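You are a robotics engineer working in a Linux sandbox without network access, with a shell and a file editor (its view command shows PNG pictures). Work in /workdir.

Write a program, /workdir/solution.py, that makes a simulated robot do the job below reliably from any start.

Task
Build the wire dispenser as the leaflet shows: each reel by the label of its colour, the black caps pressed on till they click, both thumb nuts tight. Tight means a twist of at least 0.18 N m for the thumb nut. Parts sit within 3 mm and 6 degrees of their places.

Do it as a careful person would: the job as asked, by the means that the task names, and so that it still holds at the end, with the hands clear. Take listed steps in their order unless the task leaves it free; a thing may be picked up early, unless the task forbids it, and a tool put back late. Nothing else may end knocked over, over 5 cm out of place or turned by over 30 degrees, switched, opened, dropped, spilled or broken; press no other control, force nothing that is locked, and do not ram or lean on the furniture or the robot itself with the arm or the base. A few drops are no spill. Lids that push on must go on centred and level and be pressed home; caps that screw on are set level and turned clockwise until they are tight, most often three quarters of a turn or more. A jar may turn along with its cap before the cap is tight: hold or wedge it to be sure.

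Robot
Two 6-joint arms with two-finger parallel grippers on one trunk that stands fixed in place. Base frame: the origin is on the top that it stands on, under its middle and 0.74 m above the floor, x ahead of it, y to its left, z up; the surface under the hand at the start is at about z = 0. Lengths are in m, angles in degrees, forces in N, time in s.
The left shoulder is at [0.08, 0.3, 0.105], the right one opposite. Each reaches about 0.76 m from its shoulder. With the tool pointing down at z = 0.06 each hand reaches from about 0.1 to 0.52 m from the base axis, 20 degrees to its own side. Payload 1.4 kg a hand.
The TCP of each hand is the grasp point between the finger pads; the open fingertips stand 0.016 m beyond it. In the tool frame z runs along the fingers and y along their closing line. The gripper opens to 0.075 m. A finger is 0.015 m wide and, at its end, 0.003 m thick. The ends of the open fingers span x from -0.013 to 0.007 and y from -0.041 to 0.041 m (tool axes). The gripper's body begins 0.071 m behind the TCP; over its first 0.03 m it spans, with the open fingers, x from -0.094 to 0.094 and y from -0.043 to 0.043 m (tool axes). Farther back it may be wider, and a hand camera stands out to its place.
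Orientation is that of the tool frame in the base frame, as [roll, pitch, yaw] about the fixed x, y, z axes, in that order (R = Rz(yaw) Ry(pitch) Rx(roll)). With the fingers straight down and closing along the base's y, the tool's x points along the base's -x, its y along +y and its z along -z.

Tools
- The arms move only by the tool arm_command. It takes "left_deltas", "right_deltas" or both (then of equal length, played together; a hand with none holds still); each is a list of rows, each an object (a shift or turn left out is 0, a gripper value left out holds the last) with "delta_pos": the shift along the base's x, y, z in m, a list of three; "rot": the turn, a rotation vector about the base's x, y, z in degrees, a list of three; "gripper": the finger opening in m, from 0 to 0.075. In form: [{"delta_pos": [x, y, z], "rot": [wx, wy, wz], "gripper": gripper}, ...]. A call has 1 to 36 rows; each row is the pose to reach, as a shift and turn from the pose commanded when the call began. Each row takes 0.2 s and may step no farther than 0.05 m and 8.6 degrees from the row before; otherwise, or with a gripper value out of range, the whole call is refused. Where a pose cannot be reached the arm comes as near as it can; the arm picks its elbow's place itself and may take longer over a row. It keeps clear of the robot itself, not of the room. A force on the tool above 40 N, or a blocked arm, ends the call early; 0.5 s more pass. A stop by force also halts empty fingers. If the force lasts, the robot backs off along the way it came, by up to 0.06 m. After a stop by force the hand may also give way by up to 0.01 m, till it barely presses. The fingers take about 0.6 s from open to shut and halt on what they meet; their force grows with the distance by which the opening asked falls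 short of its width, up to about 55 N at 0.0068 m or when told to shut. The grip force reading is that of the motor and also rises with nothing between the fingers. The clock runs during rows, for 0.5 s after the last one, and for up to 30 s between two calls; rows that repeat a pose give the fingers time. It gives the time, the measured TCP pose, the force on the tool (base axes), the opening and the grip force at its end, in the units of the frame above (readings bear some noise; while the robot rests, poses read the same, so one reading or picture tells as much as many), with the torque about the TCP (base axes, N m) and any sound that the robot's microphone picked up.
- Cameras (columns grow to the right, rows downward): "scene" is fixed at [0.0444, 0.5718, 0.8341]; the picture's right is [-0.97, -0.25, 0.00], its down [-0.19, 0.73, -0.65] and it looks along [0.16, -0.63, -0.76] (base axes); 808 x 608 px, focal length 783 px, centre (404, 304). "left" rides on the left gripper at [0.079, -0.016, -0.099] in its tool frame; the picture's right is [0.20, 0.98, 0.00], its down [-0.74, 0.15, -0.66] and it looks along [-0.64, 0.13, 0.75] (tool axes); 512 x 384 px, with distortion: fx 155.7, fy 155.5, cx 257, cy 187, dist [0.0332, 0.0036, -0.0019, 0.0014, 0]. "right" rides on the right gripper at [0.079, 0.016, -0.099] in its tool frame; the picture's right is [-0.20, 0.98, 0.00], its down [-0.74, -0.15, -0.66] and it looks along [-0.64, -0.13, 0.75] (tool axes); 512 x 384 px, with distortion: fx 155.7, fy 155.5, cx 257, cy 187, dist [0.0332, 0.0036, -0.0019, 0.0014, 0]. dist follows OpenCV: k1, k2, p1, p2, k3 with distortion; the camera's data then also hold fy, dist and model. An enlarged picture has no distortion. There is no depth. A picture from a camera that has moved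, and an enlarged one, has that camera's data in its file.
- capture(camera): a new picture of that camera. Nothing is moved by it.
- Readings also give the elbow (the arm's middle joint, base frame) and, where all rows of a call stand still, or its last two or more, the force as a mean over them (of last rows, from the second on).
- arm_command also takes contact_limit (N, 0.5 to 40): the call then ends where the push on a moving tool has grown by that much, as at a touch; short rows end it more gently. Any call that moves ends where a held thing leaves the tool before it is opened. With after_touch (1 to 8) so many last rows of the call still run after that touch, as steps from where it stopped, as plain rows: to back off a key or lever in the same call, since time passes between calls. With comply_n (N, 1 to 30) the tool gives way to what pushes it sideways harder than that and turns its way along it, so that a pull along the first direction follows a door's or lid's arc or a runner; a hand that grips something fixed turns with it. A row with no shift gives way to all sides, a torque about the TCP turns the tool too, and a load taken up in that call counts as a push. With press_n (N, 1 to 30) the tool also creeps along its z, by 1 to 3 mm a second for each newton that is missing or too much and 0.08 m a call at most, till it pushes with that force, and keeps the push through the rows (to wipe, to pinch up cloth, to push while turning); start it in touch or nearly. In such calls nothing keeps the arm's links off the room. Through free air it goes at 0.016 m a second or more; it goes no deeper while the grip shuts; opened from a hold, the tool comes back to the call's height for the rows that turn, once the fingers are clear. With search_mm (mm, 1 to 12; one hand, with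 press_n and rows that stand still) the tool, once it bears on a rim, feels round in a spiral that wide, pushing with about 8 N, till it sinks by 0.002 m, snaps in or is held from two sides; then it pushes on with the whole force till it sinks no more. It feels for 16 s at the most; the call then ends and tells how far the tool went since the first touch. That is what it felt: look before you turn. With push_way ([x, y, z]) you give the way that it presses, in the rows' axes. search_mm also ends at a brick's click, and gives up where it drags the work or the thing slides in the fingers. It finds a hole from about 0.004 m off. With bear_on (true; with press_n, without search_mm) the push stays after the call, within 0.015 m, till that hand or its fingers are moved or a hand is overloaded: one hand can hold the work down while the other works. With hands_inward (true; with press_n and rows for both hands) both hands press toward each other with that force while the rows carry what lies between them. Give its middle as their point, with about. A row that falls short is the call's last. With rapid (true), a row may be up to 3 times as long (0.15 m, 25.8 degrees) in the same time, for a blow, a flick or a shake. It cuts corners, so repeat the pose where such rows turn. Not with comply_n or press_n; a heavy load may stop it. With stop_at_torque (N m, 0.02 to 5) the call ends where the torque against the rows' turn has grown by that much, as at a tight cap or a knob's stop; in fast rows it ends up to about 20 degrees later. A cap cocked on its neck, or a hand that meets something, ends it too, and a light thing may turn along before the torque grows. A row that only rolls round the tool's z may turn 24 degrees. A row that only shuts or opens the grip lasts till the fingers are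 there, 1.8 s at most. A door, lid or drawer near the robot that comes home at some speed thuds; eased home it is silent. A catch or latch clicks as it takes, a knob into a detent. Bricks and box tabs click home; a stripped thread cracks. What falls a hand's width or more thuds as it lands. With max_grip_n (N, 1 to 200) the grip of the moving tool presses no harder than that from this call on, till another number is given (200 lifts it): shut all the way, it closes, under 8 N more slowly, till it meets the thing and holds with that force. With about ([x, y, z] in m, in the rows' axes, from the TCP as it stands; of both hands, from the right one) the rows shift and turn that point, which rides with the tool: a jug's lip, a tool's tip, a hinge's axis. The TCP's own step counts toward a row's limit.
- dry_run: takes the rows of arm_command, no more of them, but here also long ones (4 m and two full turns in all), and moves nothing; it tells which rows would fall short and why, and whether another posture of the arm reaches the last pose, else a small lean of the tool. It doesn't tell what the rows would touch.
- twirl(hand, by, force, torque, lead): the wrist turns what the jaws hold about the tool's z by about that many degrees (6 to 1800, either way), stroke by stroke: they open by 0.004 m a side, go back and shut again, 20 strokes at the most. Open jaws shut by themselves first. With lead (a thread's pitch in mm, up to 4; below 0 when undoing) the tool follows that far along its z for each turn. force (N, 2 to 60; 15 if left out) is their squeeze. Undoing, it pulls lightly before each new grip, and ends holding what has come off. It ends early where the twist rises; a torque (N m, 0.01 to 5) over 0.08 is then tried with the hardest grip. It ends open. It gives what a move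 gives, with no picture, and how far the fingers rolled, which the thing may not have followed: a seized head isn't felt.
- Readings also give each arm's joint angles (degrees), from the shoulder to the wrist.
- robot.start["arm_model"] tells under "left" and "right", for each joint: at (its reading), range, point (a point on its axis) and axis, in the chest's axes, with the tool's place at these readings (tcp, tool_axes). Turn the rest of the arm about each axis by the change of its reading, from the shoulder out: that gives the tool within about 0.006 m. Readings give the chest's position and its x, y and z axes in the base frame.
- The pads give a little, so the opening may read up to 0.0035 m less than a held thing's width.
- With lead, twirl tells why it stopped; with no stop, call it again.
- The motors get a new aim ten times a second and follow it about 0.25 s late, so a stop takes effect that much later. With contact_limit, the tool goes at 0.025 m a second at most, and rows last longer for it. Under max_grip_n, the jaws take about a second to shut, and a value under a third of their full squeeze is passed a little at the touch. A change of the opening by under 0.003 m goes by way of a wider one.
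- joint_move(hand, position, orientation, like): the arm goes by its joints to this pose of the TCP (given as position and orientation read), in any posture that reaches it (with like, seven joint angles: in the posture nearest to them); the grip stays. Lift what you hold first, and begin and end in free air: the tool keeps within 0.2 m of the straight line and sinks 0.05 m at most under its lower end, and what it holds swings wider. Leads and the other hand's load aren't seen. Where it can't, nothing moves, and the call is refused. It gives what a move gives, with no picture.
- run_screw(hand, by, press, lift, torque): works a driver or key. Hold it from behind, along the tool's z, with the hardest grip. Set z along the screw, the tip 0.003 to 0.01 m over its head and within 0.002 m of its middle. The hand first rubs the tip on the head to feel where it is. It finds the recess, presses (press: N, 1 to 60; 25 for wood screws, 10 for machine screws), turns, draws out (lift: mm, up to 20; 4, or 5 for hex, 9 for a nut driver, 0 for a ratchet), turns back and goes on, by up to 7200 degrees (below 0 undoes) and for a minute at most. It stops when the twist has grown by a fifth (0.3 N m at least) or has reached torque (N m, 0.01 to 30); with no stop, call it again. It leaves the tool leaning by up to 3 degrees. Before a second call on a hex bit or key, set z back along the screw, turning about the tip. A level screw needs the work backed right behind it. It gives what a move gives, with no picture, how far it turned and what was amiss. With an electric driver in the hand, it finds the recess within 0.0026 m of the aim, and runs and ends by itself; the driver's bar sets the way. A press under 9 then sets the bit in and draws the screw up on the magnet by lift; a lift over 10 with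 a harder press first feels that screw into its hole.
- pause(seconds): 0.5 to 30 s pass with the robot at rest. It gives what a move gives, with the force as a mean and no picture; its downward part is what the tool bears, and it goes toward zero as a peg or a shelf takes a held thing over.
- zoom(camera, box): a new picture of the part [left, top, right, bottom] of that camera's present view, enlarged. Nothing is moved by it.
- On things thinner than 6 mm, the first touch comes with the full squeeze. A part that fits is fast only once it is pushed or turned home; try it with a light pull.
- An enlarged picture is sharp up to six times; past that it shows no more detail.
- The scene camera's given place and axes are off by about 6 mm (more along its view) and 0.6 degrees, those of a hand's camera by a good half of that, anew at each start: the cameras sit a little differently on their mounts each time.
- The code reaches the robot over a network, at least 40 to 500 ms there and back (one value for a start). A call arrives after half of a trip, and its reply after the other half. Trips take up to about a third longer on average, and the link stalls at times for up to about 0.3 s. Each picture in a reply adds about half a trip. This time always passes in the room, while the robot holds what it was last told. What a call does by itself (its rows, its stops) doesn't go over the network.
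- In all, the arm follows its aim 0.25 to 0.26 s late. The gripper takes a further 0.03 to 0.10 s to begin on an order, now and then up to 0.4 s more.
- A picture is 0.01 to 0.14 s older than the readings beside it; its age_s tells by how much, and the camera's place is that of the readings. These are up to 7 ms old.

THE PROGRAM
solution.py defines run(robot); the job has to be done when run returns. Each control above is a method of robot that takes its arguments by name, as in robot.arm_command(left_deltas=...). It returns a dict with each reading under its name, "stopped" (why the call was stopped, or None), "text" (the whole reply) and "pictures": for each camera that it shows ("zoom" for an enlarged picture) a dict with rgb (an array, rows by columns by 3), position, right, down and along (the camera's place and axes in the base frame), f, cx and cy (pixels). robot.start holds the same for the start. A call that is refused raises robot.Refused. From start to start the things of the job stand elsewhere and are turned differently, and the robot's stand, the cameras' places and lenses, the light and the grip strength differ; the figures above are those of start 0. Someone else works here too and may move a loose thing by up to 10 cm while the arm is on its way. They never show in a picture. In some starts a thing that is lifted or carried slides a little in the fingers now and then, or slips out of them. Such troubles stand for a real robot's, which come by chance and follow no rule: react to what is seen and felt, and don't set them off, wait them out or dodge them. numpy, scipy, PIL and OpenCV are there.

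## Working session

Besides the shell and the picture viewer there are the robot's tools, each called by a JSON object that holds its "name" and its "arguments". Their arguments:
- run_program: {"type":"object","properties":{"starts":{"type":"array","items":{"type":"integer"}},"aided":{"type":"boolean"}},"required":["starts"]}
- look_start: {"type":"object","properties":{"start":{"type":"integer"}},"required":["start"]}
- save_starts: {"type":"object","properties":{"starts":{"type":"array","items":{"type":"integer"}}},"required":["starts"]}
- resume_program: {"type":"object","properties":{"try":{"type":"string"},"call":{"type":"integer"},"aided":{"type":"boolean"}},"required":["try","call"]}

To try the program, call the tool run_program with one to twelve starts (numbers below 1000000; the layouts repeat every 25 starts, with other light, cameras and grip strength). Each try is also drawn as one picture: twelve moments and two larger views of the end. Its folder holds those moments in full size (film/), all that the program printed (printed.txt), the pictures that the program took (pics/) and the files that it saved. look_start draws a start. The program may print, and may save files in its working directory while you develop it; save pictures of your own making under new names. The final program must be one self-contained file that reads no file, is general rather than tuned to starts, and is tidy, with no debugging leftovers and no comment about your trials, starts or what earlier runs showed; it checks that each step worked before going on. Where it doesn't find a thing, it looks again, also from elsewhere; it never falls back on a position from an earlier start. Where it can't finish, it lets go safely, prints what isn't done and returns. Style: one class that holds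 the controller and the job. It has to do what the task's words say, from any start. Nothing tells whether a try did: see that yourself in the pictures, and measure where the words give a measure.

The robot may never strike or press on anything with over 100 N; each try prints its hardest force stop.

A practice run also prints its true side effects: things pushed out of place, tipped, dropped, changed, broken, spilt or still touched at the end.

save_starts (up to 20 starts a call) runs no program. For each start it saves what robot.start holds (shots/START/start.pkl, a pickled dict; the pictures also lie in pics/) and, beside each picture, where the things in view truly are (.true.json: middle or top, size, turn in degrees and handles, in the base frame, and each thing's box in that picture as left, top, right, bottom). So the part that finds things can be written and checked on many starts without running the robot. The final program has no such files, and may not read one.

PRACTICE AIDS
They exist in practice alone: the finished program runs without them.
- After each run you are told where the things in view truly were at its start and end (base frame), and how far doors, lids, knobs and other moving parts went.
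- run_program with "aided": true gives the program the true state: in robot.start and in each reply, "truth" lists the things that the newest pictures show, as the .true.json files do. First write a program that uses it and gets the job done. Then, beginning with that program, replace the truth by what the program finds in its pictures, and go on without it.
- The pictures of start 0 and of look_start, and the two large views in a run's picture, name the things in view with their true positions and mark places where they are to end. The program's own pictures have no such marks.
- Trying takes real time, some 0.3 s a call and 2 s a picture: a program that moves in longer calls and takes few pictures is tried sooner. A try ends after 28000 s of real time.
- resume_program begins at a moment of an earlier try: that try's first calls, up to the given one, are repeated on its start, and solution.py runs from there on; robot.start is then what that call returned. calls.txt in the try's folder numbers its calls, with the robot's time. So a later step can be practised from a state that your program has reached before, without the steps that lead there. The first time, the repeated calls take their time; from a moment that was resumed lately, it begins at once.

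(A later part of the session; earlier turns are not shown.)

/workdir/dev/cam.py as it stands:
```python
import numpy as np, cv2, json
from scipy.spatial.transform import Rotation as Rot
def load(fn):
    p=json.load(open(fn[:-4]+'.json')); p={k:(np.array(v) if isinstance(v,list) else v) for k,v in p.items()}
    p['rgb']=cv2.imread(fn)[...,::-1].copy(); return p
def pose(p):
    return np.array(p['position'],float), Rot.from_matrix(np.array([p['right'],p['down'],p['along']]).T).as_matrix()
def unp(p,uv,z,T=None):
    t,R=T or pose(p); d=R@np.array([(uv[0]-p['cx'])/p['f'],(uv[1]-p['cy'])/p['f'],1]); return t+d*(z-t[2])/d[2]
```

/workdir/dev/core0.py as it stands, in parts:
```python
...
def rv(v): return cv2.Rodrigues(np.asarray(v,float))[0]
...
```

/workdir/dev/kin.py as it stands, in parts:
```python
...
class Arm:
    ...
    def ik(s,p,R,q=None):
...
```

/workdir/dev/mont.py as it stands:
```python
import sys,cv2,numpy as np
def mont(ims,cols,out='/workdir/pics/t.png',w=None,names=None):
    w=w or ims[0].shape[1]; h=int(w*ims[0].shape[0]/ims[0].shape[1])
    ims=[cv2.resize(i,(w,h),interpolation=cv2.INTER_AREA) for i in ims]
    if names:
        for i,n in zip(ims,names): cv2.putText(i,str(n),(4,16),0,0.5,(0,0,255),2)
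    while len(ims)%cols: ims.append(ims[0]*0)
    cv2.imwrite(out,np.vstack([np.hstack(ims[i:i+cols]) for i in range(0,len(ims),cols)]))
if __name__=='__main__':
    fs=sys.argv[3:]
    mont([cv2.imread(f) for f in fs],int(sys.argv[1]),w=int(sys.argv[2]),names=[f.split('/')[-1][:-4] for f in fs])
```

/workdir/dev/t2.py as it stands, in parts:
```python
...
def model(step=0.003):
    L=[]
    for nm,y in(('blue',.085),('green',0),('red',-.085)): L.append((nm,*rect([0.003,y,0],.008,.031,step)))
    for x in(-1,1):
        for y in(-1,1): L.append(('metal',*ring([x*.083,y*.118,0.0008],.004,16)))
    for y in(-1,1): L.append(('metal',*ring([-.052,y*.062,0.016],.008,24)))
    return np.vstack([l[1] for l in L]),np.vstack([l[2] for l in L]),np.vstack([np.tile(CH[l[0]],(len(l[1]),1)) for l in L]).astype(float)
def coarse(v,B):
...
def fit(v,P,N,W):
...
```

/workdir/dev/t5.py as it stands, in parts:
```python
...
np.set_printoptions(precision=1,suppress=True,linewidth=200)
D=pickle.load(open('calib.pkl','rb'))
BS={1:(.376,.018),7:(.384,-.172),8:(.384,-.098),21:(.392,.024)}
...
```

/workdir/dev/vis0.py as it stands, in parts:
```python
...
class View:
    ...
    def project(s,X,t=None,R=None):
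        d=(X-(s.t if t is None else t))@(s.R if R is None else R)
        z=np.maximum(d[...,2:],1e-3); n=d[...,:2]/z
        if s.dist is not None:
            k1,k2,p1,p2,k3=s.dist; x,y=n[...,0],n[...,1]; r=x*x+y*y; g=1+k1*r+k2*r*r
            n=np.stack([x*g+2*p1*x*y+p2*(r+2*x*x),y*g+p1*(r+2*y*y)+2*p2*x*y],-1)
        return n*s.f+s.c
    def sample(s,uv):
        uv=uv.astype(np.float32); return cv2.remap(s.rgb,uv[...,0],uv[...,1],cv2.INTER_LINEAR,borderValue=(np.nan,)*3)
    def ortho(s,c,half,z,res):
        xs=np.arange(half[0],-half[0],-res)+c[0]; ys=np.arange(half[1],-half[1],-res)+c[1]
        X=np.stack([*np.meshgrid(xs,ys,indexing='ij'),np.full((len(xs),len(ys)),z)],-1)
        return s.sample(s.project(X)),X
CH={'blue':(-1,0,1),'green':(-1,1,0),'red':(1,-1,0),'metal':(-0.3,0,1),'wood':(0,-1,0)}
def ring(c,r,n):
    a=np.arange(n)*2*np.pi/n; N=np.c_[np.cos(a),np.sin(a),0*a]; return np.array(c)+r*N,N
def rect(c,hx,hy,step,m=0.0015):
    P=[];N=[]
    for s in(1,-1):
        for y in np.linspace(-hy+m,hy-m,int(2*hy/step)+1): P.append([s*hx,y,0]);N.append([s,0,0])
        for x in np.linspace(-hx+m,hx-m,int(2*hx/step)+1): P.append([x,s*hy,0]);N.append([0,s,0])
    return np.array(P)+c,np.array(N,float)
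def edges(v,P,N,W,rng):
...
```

View /workdir/pics/t.png

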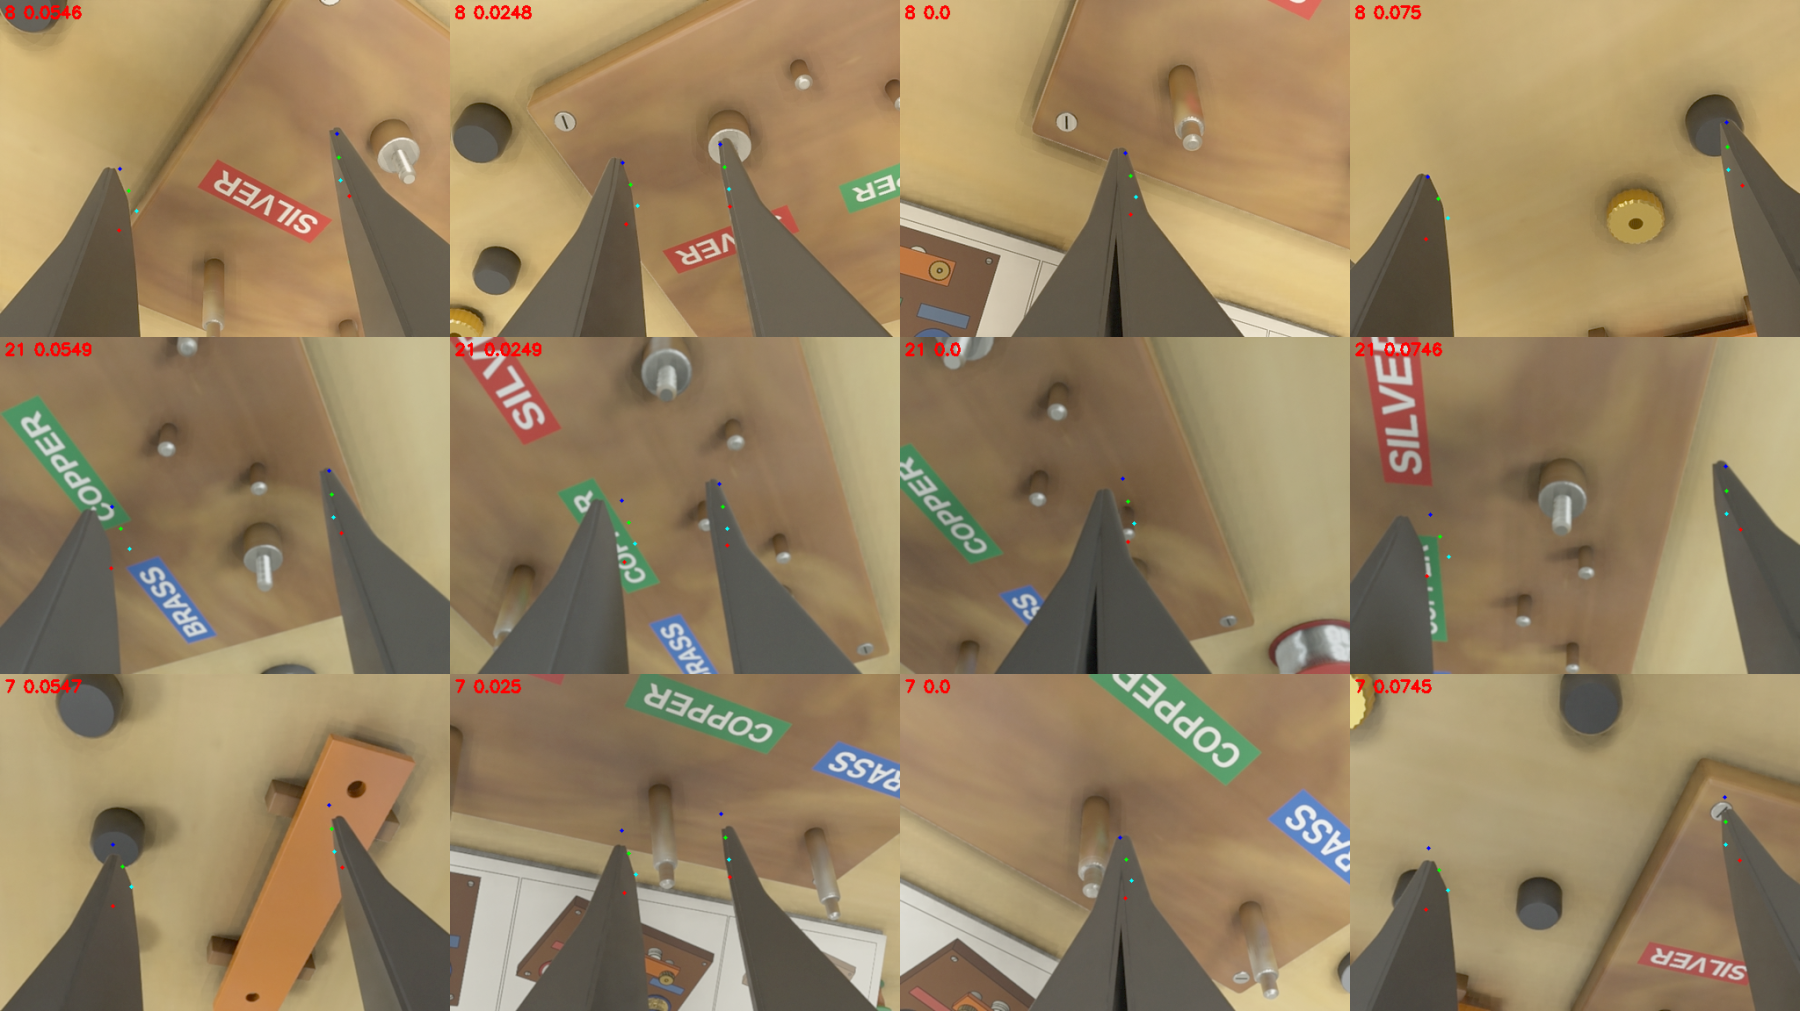

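```bash
cd /workdir/dev; cat > t7.py <<'E'
from vis0 import *
from mont import mont
import pickle,json,collections,warnings; warnings.simplefilter('ignore')
np.set_printoptions(precision=2,suppress=True,linewidth=200)
tiles=[];C=collections.defaultdict(list);T=[]
for st in range(25):
    s=pickle.load(open(f'../shots/{st}/start.pkl','rb')); v=View(s['pictures']['scene'])
    im,X=v.ortho((.3,-.05),(.2,.4),0,0.004); f=im.reshape(-1,3); f=f[np.isfinite(f[:,0])]
    m=(f[:,0]>f[:,2]*1.25)&(f[:,1]>f[:,0]*.68)&(f[:,0]>70); tab=np.median(f[m],0); T.append(tab)
    for t in json.load(open(f'../shots/{st}/pics/000_scene.true.json'))['things']:
        if 'box' not in t or 'jig' in t['name'] or 'rest' in t['name']: continue
        b=t['box']; c=np.array(t['centre']); 
        if min(b)<2 or b[2]>800 or b[3]>600: continue
        d=np.array([(b[0]+b[2])/2,(b[1]+b[3])/2])-v.project(c); c[2]=t['foot_top_z'][1]
        P,N=ring(c,t['size'][1]*(.42 if 'reel' in t['name'] else .32),16); col=np.median(v.sample((v.project(P)+d)[None])[0],0)
        C[t['name']].append(col/tab)
print(np.array(T).T.round(0))
for k,c in C.items():
    c=np.array(c); f=np.c_[c[:,1],np.log(c[:,0]/c[:,1]),np.log(c[:,2]/c[:,1])]
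    print(k,len(c)); print(np.percentile(f,[0,10,50,90,100],axis=0).T)
ims=[]
for st in(1,7,8,21):
    log=pickle.load(open(f'../runs/006_start{st}/log.pkl','rb')); ims.append(log[3][2]['pictures']['scene']['rgb'][...,::-1].copy())
mont(ims,2,w=700)
E
python3 t7.py
```

```text
[[162. 140. 195. 206. 156. 173. 161. 151. 201. 176. 178. 154. 166. 165. 175. 158. 173. 189. 179. 169. 160. 168. 158. 182. 223.]
 [134. 111. 166. 174. 134. 148. 128. 147. 162. 151. 152. 127. 136. 140. 143. 135. 146. 152. 157. 139. 136. 143. 133. 158. 175.]
 [ 84.  63. 105. 109.  85.  95.  79. 100.  94.  93.  98.  78.  78.  86.  91.  83.  94.  94. 102.  88.  82.  88.  86. 102.  99.]]
felt washer 75
[[ 0.43  0.69  0.81  0.87  0.91]
 [-0.21 -0.2  -0.2  -0.18 -0.17]
 [ 0.44  0.46  0.48  0.5   0.54]]
blue wire reel 25
[[ 0.26  0.45  0.58  0.65  0.81]
 [-0.68 -0.65 -0.57 -0.1   0.01]
 [ 0.14  0.47  1.06  1.08  1.11]]
nylon roller 66
[[ 0.52  1.26  1.45  1.65  1.74]
 [-0.19 -0.18 -0.17 -0.16 -0.03]
 [ 0.09  0.4   0.43  0.46  0.48]]
red wire reel 25
[[0.28 0.37 0.43 0.51 0.58]
 [0.26 0.69 0.87 1.   1.06]
 [0.28 0.34 0.38 0.43 0.43]]
roller guard 25
[[ 0.18  0.43  0.65  0.74  0.76]
 [-0.17 -0.03  0.44  0.47  0.49]
 [-0.57 -0.47 -0.38  0.22  0.43]]
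spindle cap 72
[[ 0.25  0.28  0.34  0.43  0.85]
 [-0.19 -0.18 -0.14 -0.1   0.04]
 [ 0.06  0.29  0.42  0.47  0.48]]
thumb nut 47
[[ 0.56  0.71  0.82  1.03  1.24]
 [-0.06  0.02  0.04  0.06  0.07]
 [-0.52 -0.49 -0.43 -0.33  0.16]]
green wire reel 23
[[ 0.6   0.67  0.75  0.82  0.88]
 [-0.98 -0.97 -0.92 -0.73  0.01]
 [-0.15 -0.11 -0.09 -0.04  0.09]]
```

View /workdir/pics/t.png

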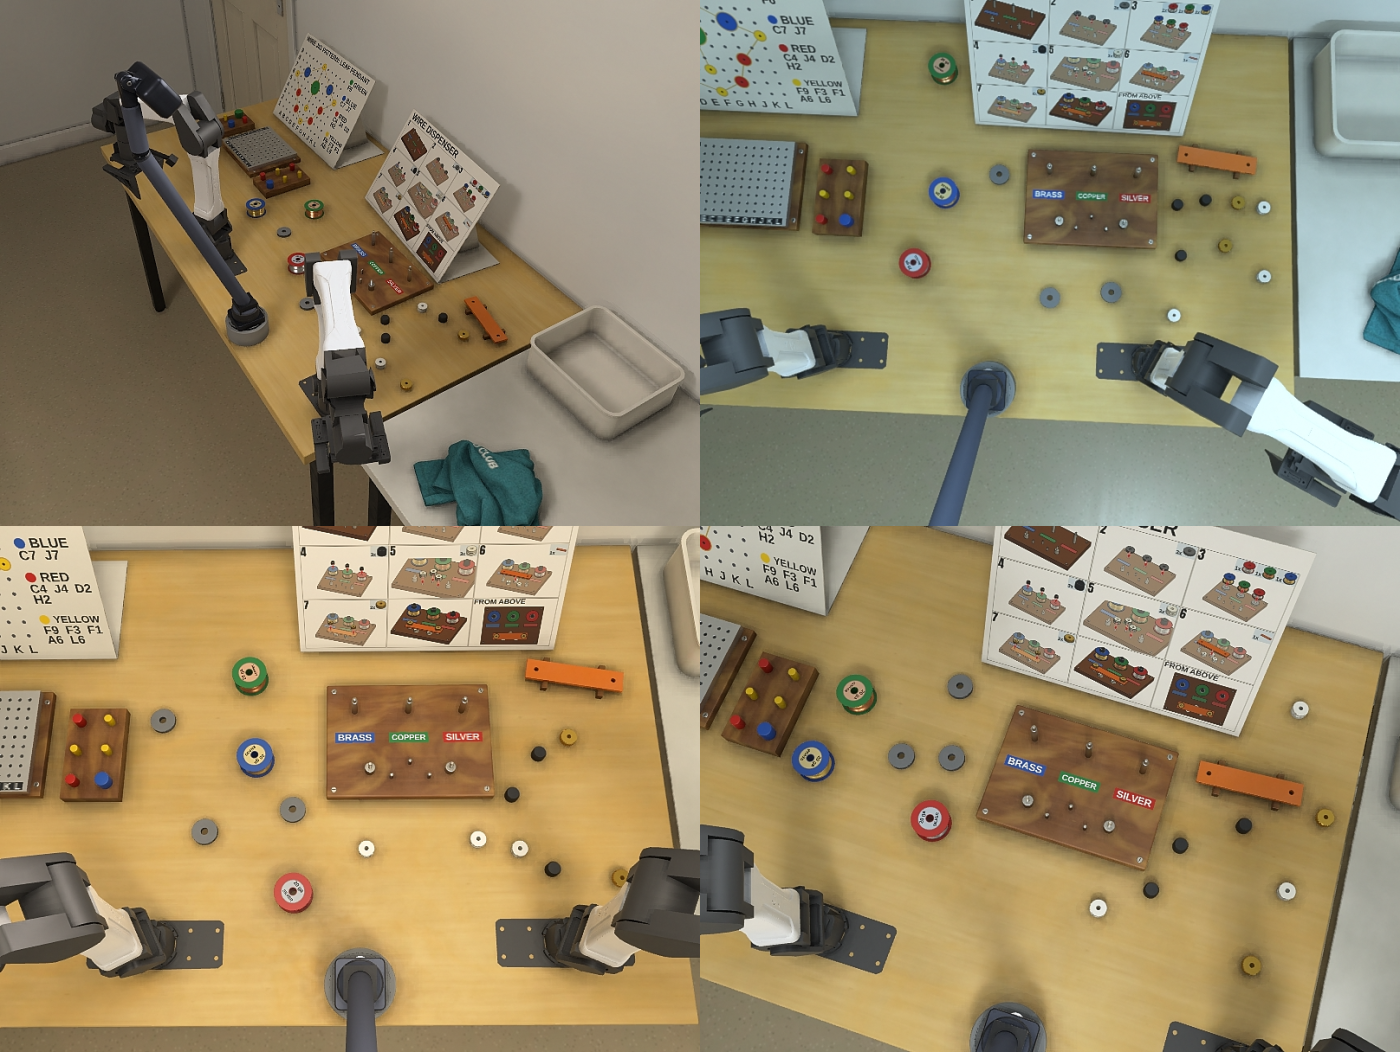

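```bash
cd /workdir/dev
cat > t8.py <<'E'
from t2 import *
import pickle
np.set_printoptions(precision=2,suppress=True,linewidth=200)
D=pickle.load(open('calib.pkl','rb')); G=[]
for st,rows in D.items():
    log=pickle.load(open(f'../runs/006_start{st}/log.pkl','rb'))
    for r in rows:
        if r['kind']=='capture' and r['m']>70 and r['n']>190 and (r['i']<48 or 88<r['i']<128):
            g=[View(log[r['i']][2]['pictures'][r['h']])]
            if log[r['i']+1][0]=='zoom': g.append(View(log[r['i']+1][2]['pictures']['zoom']))
            elif len(G)%3: continue
            for v in g: v.t,v.R=r['t'].copy(),r['R'].copy()
            G.append(g)
P,N,W=model()
for a,b in(('003','004'),('007','008'),('010','011'),('014','015'),('017','018'),('020','021'),('024','025')):
    v=View(load(f'../runs/005_start8/pics/{a}_right.png')); coarse(v,np.array([.375,-.08,.016])); fit(v,P,N,W)
    z=View(load(f'../runs/005_start8/pics/{b}_zoom.png')); z.t,z.R=v.t.copy(),v.R.copy(); G.append([v,z])
print(len(G),sum(len(g) for g in G))
names='lx lhx lhy lz sx sy sr sz cx cy cr cz px py pm pr pz spx spy spr spz str stz du dv'.split()
m0=np.array([3,8,31,0.3,83,118,4,1,-52,62,8,16,-64,29.5,-40,2.5,14,49,85,2.5,46,2.5,30,0,0])
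def mod(m):
    d=dict(zip(names,m/1000)); L=[]
    for nm,y in(('blue',.085),('green',0),('red',-.085)):
        P,N=rect([0,0,0],.008,.031,.003); L.append((nm,P*[d['lhx']/.008,d['lhy']/.031,1]+[d['lx'],y,d['lz']],N))
    for y in(-1,1):
        for x in(-1,1): L.append(('metal',*ring([x*d['sx'],y*d['sy'],d['sz']],d['sr'],16)))
        L.append(('metal',*ring([d['cx'],y*d['cy'],d['cz']],d['cr'],24)))
    k=sum(len(l[1]) for l in L)
    for y in(-1,1): L.append(('metal',*ring([d['cx'],y*d['cy'],d['stz']],d['str'],12))); L.append(('metal',*ring([d['px'],y*d['py'],d['pz']],d['pr'],12)))
    L.append(('metal',*ring([d['pm'],0,d['pz']],d['pr'],12)))
    for y in(-1,0,1): L.append(('metal',*ring([d['spx'],y*d['spy'],d['spz']],d['spr'],12)))
    return np.vstack([l[1] for l in L]),np.vstack([l[2] for l in L]),np.vstack([np.tile(CH[l[0]],(len(l[1]),1)) for l in L]).astype(float),k
m=m0.copy(); M=len(m)
for it,rng in enumerate([.002,.002,.0015,.001,.001,.001,.001,.001]):
    P,N,W,k0=mod(m); dP=[(mod(m+.01*e)[0]-P)/.01 for e in np.eye(M)]
    H=np.zeros((M,M)); g=np.zeros(M); blocks=[]; allr=[]
    for vs in G:
        Js=[];Jm=[];rs=[];ws=[]
        for v in vs:
            q,n,ok,k=edges(v,P,N,W,rng); z=v.dist is None
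            f=lambda x,PP=P:((v.project(PP,v.t+x[:3],rv(x[3:])@v.R)+(m[-2:]*(not z))-q)*n).sum(1)
            r=f(np.zeros(6)); Js.append(np.array([(f(1e-6*e)-r)/1e-6 for e in np.eye(6)]).T)
            j=np.array([(f(np.zeros(6),P+.01*d)-r)/.01 for d in dP]).T; j[:,-2:]=n*(not z); Jm.append(j)
            if not z: ok[k0:]=False
            s=.8 if z else .3; rs.append(r); ws.append(ok/(1+(r/s)**2)/s**2); allr.append(np.median(np.abs(r[ok])) if ok.any() else 0)
        Js,Jm,r,w=map(np.concatenate,(Js,Jm,rs,ws)); A=np.linalg.inv(Js.T@(Js*w[:,None])); Bm=Js.T@(Jm*w[:,None]); b=Js.T@(w*r)
        H+=Jm.T@(Jm*w[:,None])-Bm.T@A@Bm; g+=Jm.T@(w*r)-Bm.T@A@b; blocks.append((A,Bm,b))
    pr=np.ones(M)/4; pr[[0,3]]=1e6
    dm=-np.linalg.solve(H+np.diag(pr),g+pr*(m-m0)); m+=dm
    for vs,(A,Bm,b) in zip(G,blocks):
        x=-A@(b+Bm@dm)
        for v in vs: v.t=v.t+x[:3]; v.R=rv(x[3:])@v.R
print(dict(zip(names,m.round(2).tolist())),np.median(allr))
pickle.dump([(g[1].t,g[1].R) for g in G if len(g)>1],open('/tmp/zp.pkl','wb'))
P,N,W,k0=mod(m); ims=[]
for g in G:
    if len(g)<2: continue
    v=g[1]
    for c in([-.052,.062,.02],[-.052,-.062,.02],[-.04,0,.01],[.049,0,.035],[-.064,.029,.01],[.049,-.085,.035]):
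        u=v.project(np.array(c))
        if v.f[0]>500 and 45<u[0]<467 and 45<u[1]<339 and v.rgb[int(u[1]),int(u[0])].mean()>70:
            x,y=np.int32(u)-45; im=cv2.resize(v.rgb[y:y+90,x:x+90,::-1].astype(np.uint8),None,fx=3,fy=3,interpolation=cv2.INTER_CUBIC)
            for p in (v.project(P)-[x,y])*3+1:
                if np.abs(p).max()<999: cv2.circle(im,tuple(np.int32(p).tolist()),1,(0,255,0),-1)
            ims.append(im)
mont(ims[:18],6)
E
time python3 t8.py
```

```text
20 36
{'lx': 3.0, 'lhx': 8.65, 'lhy': 31.06, 'lz': 0.3, 'sx': 83.05, 'sy': 118.1, 'sr': 4.06, 'sz': 0.53, 'cx': -52.13, 'cy': 62.02, 'cr': 8.02, 'cz': 14.9, 'px': -64.11, 'py': 29.29, 'pm': -41.03, 'pr': 2.61, 'pz': 13.74, 'spx': 49.35, 'spy': 84.65, 'spr': 2.57, 'spz': 45.87, 'str': 2.05, 'stz': 31.11, 'du': 0.11, 'dv': 0.13} 0.24107358074698587
real	0m8.744s
user	0m7.590s
sys	0m0.994s
```

View /workdir/pics/t.png

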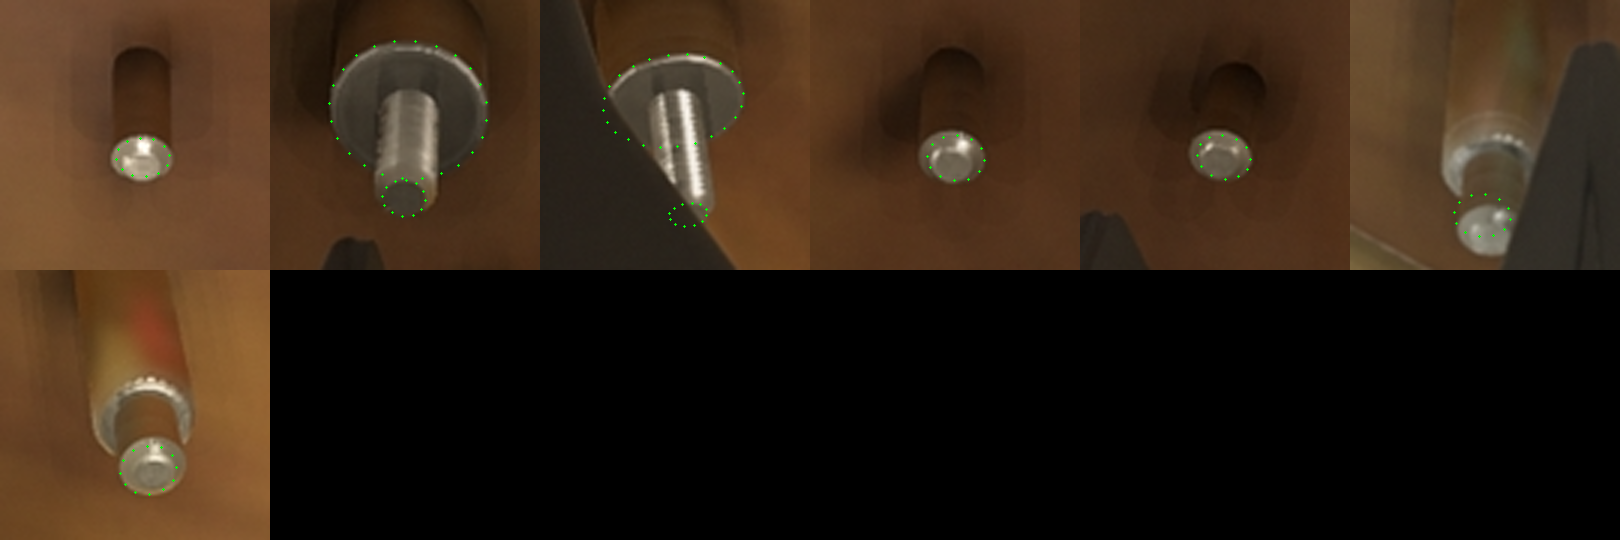

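```bash
cd /workdir/dev; cat > t9.py <<'E'
import pickle,numpy as np,cv2
import kin
from kin import Arm,Rot
kin.rv=lambda v:cv2.Rodrigues(np.asarray(v,float))[0]
np.set_printoptions(precision=2,suppress=True,linewidth=200)
for st in (1,7,8,21):
  log=pickle.load(open(f'../runs/006_start{st}/log.pkl','rb')); s0=log[0][2]
  for h in('left','right'):
    A=Arm(s0['arm_model'][h],np.array([0,0,.1051])); pq=None; big=[]; k0=0
    for n,k,r in log:
        if n=='arm_command' and h+'_deltas' in k:
            q0=np.radians(np.array(r[h+'_joint angles'])[[0,1,3,4,5,6]])
            qc,e=A.ik(*r['cmd'][h],q0); q=A.ik(np.array(r[h+'_position']),Rot.from_euler('xyz',r[h+'_orientation'],degrees=True).as_matrix(),q0)[0]
            qc,q=np.degrees(qc),np.degrees(q)
            if pq is not None and e<1e-4:
                if len(k[h+'_deltas'])>1: big.append((np.where(np.abs(q-pq)>2,np.sign(q-pq),0),qc-q))
                elif st==7 and h=='right' and k0<16: k0+=1; print('  dcmd',qc-pc,'dq',q-pq,'lag',qc-q)
            pq,pc=q,qc
    S=np.array([b[0] for b in big]);E=np.array([b[1] for b in big])
    print(st,h,'+',np.nanmedian(np.where(S>0,E,np.nan),0),'-',np.nanmedian(np.where(S<0,E,np.nan),0),'sd',np.nanstd(np.where(S>0,E,np.nan),0))
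E
python3 t9.py 2>/dev/null
```

```text
1 left + [0.05 0.22 0.38 0.56 0.59 1.29] - [ 0.   -0.26 -0.07 -0.84 -0.33 -1.24] sd [0.13 0.2  0.32 0.4  0.01 0.26]
1 right + [0.1  0.34 0.27 0.65 0.6  1.02] - [-0.06 -0.31 -0.47 -0.71 -0.37 -1.23] sd [0.1  0.22 0.2  0.34 0.06 0.39]
7 left + [0.01 0.42 0.04 0.58 0.62 0.89] - [-0.13 -0.38 -0.56 -0.41 -0.45 -0.98] sd [0.14 0.41 0.21 0.5  0.51 0.3 ]
  dcmd [ 0.    0.02  0.43 -0.45  0.    0.  ] dq [-0.03  0.22 -0.07  0.24  0.01 -0.93] lag [-0.38  0.36  0.24 -0.49 -0.4  -0.98]
  dcmd [ 0.    0.02  0.42 -0.45  0.    0.  ] dq [-0.08  0.24  0.21 -0.15  0.01 -0.08] lag [-0.29  0.15  0.46 -0.79 -0.41 -0.89]
  dcmd [ 0.    0.03  0.42 -0.45  0.    0.  ] dq [-0.09  0.21  0.4  -0.61  0.   -0.19] lag [-0.2  -0.04  0.49 -0.63 -0.41 -0.7 ]
  dcmd [-0.08  0.2  -0.25  0.05  0.   -0.08] dq [-0.18  0.03  0.26 -0.39 -0.   -0.18] lag [-0.1   0.13 -0.02 -0.19 -0.4  -0.6 ]
  dcmd [-0.07  0.2  -0.25  0.05  0.   -0.08] dq [-0.08  0.17 -0.08  0.01  0.01 -0.08] lag [-0.09  0.16 -0.19 -0.15 -0.41 -0.59]
  dcmd [-0.08  0.2  -0.25  0.05  0.   -0.08] dq [-0.08  0.08  0.06 -0.14  0.   -0.08] lag [-0.08  0.27 -0.5   0.04 -0.41 -0.58]
  dcmd [-0.07  0.2  -0.25  0.05 -0.   -0.07] dq [-0.12  0.29 -0.26  0.07  0.01 -0.12] lag [-0.03  0.18 -0.49  0.03 -0.42 -0.53]
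  dcmd [ 0.07 -0.2   0.25 -0.05 -0.    0.07] dq [ 0.08 -0.08  0.04 -0.06 -0.01 -0.02] lag [-0.03  0.06 -0.28  0.04 -0.41 -0.44]
  dcmd [ 0.07 -0.2   0.25 -0.05 -0.    0.07] dq [ 0.09 -0.   -0.02  0.02  0.   -0.01] lag [-0.05 -0.13 -0.01 -0.04 -0.41 -0.35]
  dcmd [ 0.08 -0.2   0.25 -0.05  0.    0.07] dq [ 0.09 -0.06  0.21 -0.04 -0.09 -0.01] lag [-0.06 -0.26  0.03 -0.05 -0.32 -0.26]
  dcmd [ 0.07 -0.2   0.25 -0.05 -0.    0.08] dq [ 0.07 -0.12  0.1   0.01  0.1   0.07] lag [-0.06 -0.34  0.18 -0.11 -0.42 -0.26]
  dcmd [ 0.08 -0.2   0.25 -0.05 -0.    0.08] dq [-0.   -0.2   0.1   0.   -0.01 -0.  ] lag [ 0.02 -0.34  0.32 -0.16 -0.41 -0.18]
  dcmd [ 0.08 -0.2   0.25 -0.05  0.    0.08] dq [ 0.14 -0.21  0.46 -0.05 -0.09 -0.06] lag [-0.05 -0.32  0.1  -0.16 -0.32 -0.05]
  dcmd [ 0.15  0.1  -0.12  0.03 -0.    0.15] dq [ 0.11  0.04 -0.14 -0.   -0.01  0.01] lag [-0.   -0.26  0.12 -0.13 -0.32  0.1 ]
  dcmd [ 0.15  0.1  -0.13  0.03 -0.    0.15] dq [ 0.19 -0.03 -0.06  0.08  0.   -0.01] lag [-0.04 -0.13  0.05 -0.19 -0.32  0.26]
  dcmd [ 0.15  0.1  -0.12  0.02  0.    0.15] dq [ 0.08 -0.04 -0.21 -0.05 -0.02  0.08] lag [ 0.03  0.    0.13 -0.12 -0.3   0.33]
7 right + [0.01 0.26 0.43 0.75 0.74 1.  ] - [-0.2  -0.27 -0.26 -0.7  -0.68 -1.01] sd [0.22 0.32 0.37 0.5  0.27 0.4 ]
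8 left + [ 0.04  0.17 -0.05  0.72  0.66  0.93] - [-0.13 -0.22 -0.2  -0.53 -0.67 -1.11] sd [0.14 0.28 0.29 0.26 0.17 0.29]
8 right + [0.06 0.17 0.1  0.56 0.47 0.91] - [-0.08 -0.08 -0.18 -0.45 -0.49 -1.02] sd [0.16 0.24 0.25 0.25 0.04 0.31]
21 left + [0.03 0.31 0.06 0.57 0.37 1.22] - [-0.12 -0.14 -0.23 -0.58 -0.38 -1.24] sd [0.09 0.17 0.31 0.31 0.08 0.33]
21 right + [-0.05  0.14  0.37  0.51  0.47  0.95] - [-0.04 -0.47 -0.03 -1.26 -0.51 -1.08] sd [0.11 0.22 0.39 0.23 0.12 0.31]
```

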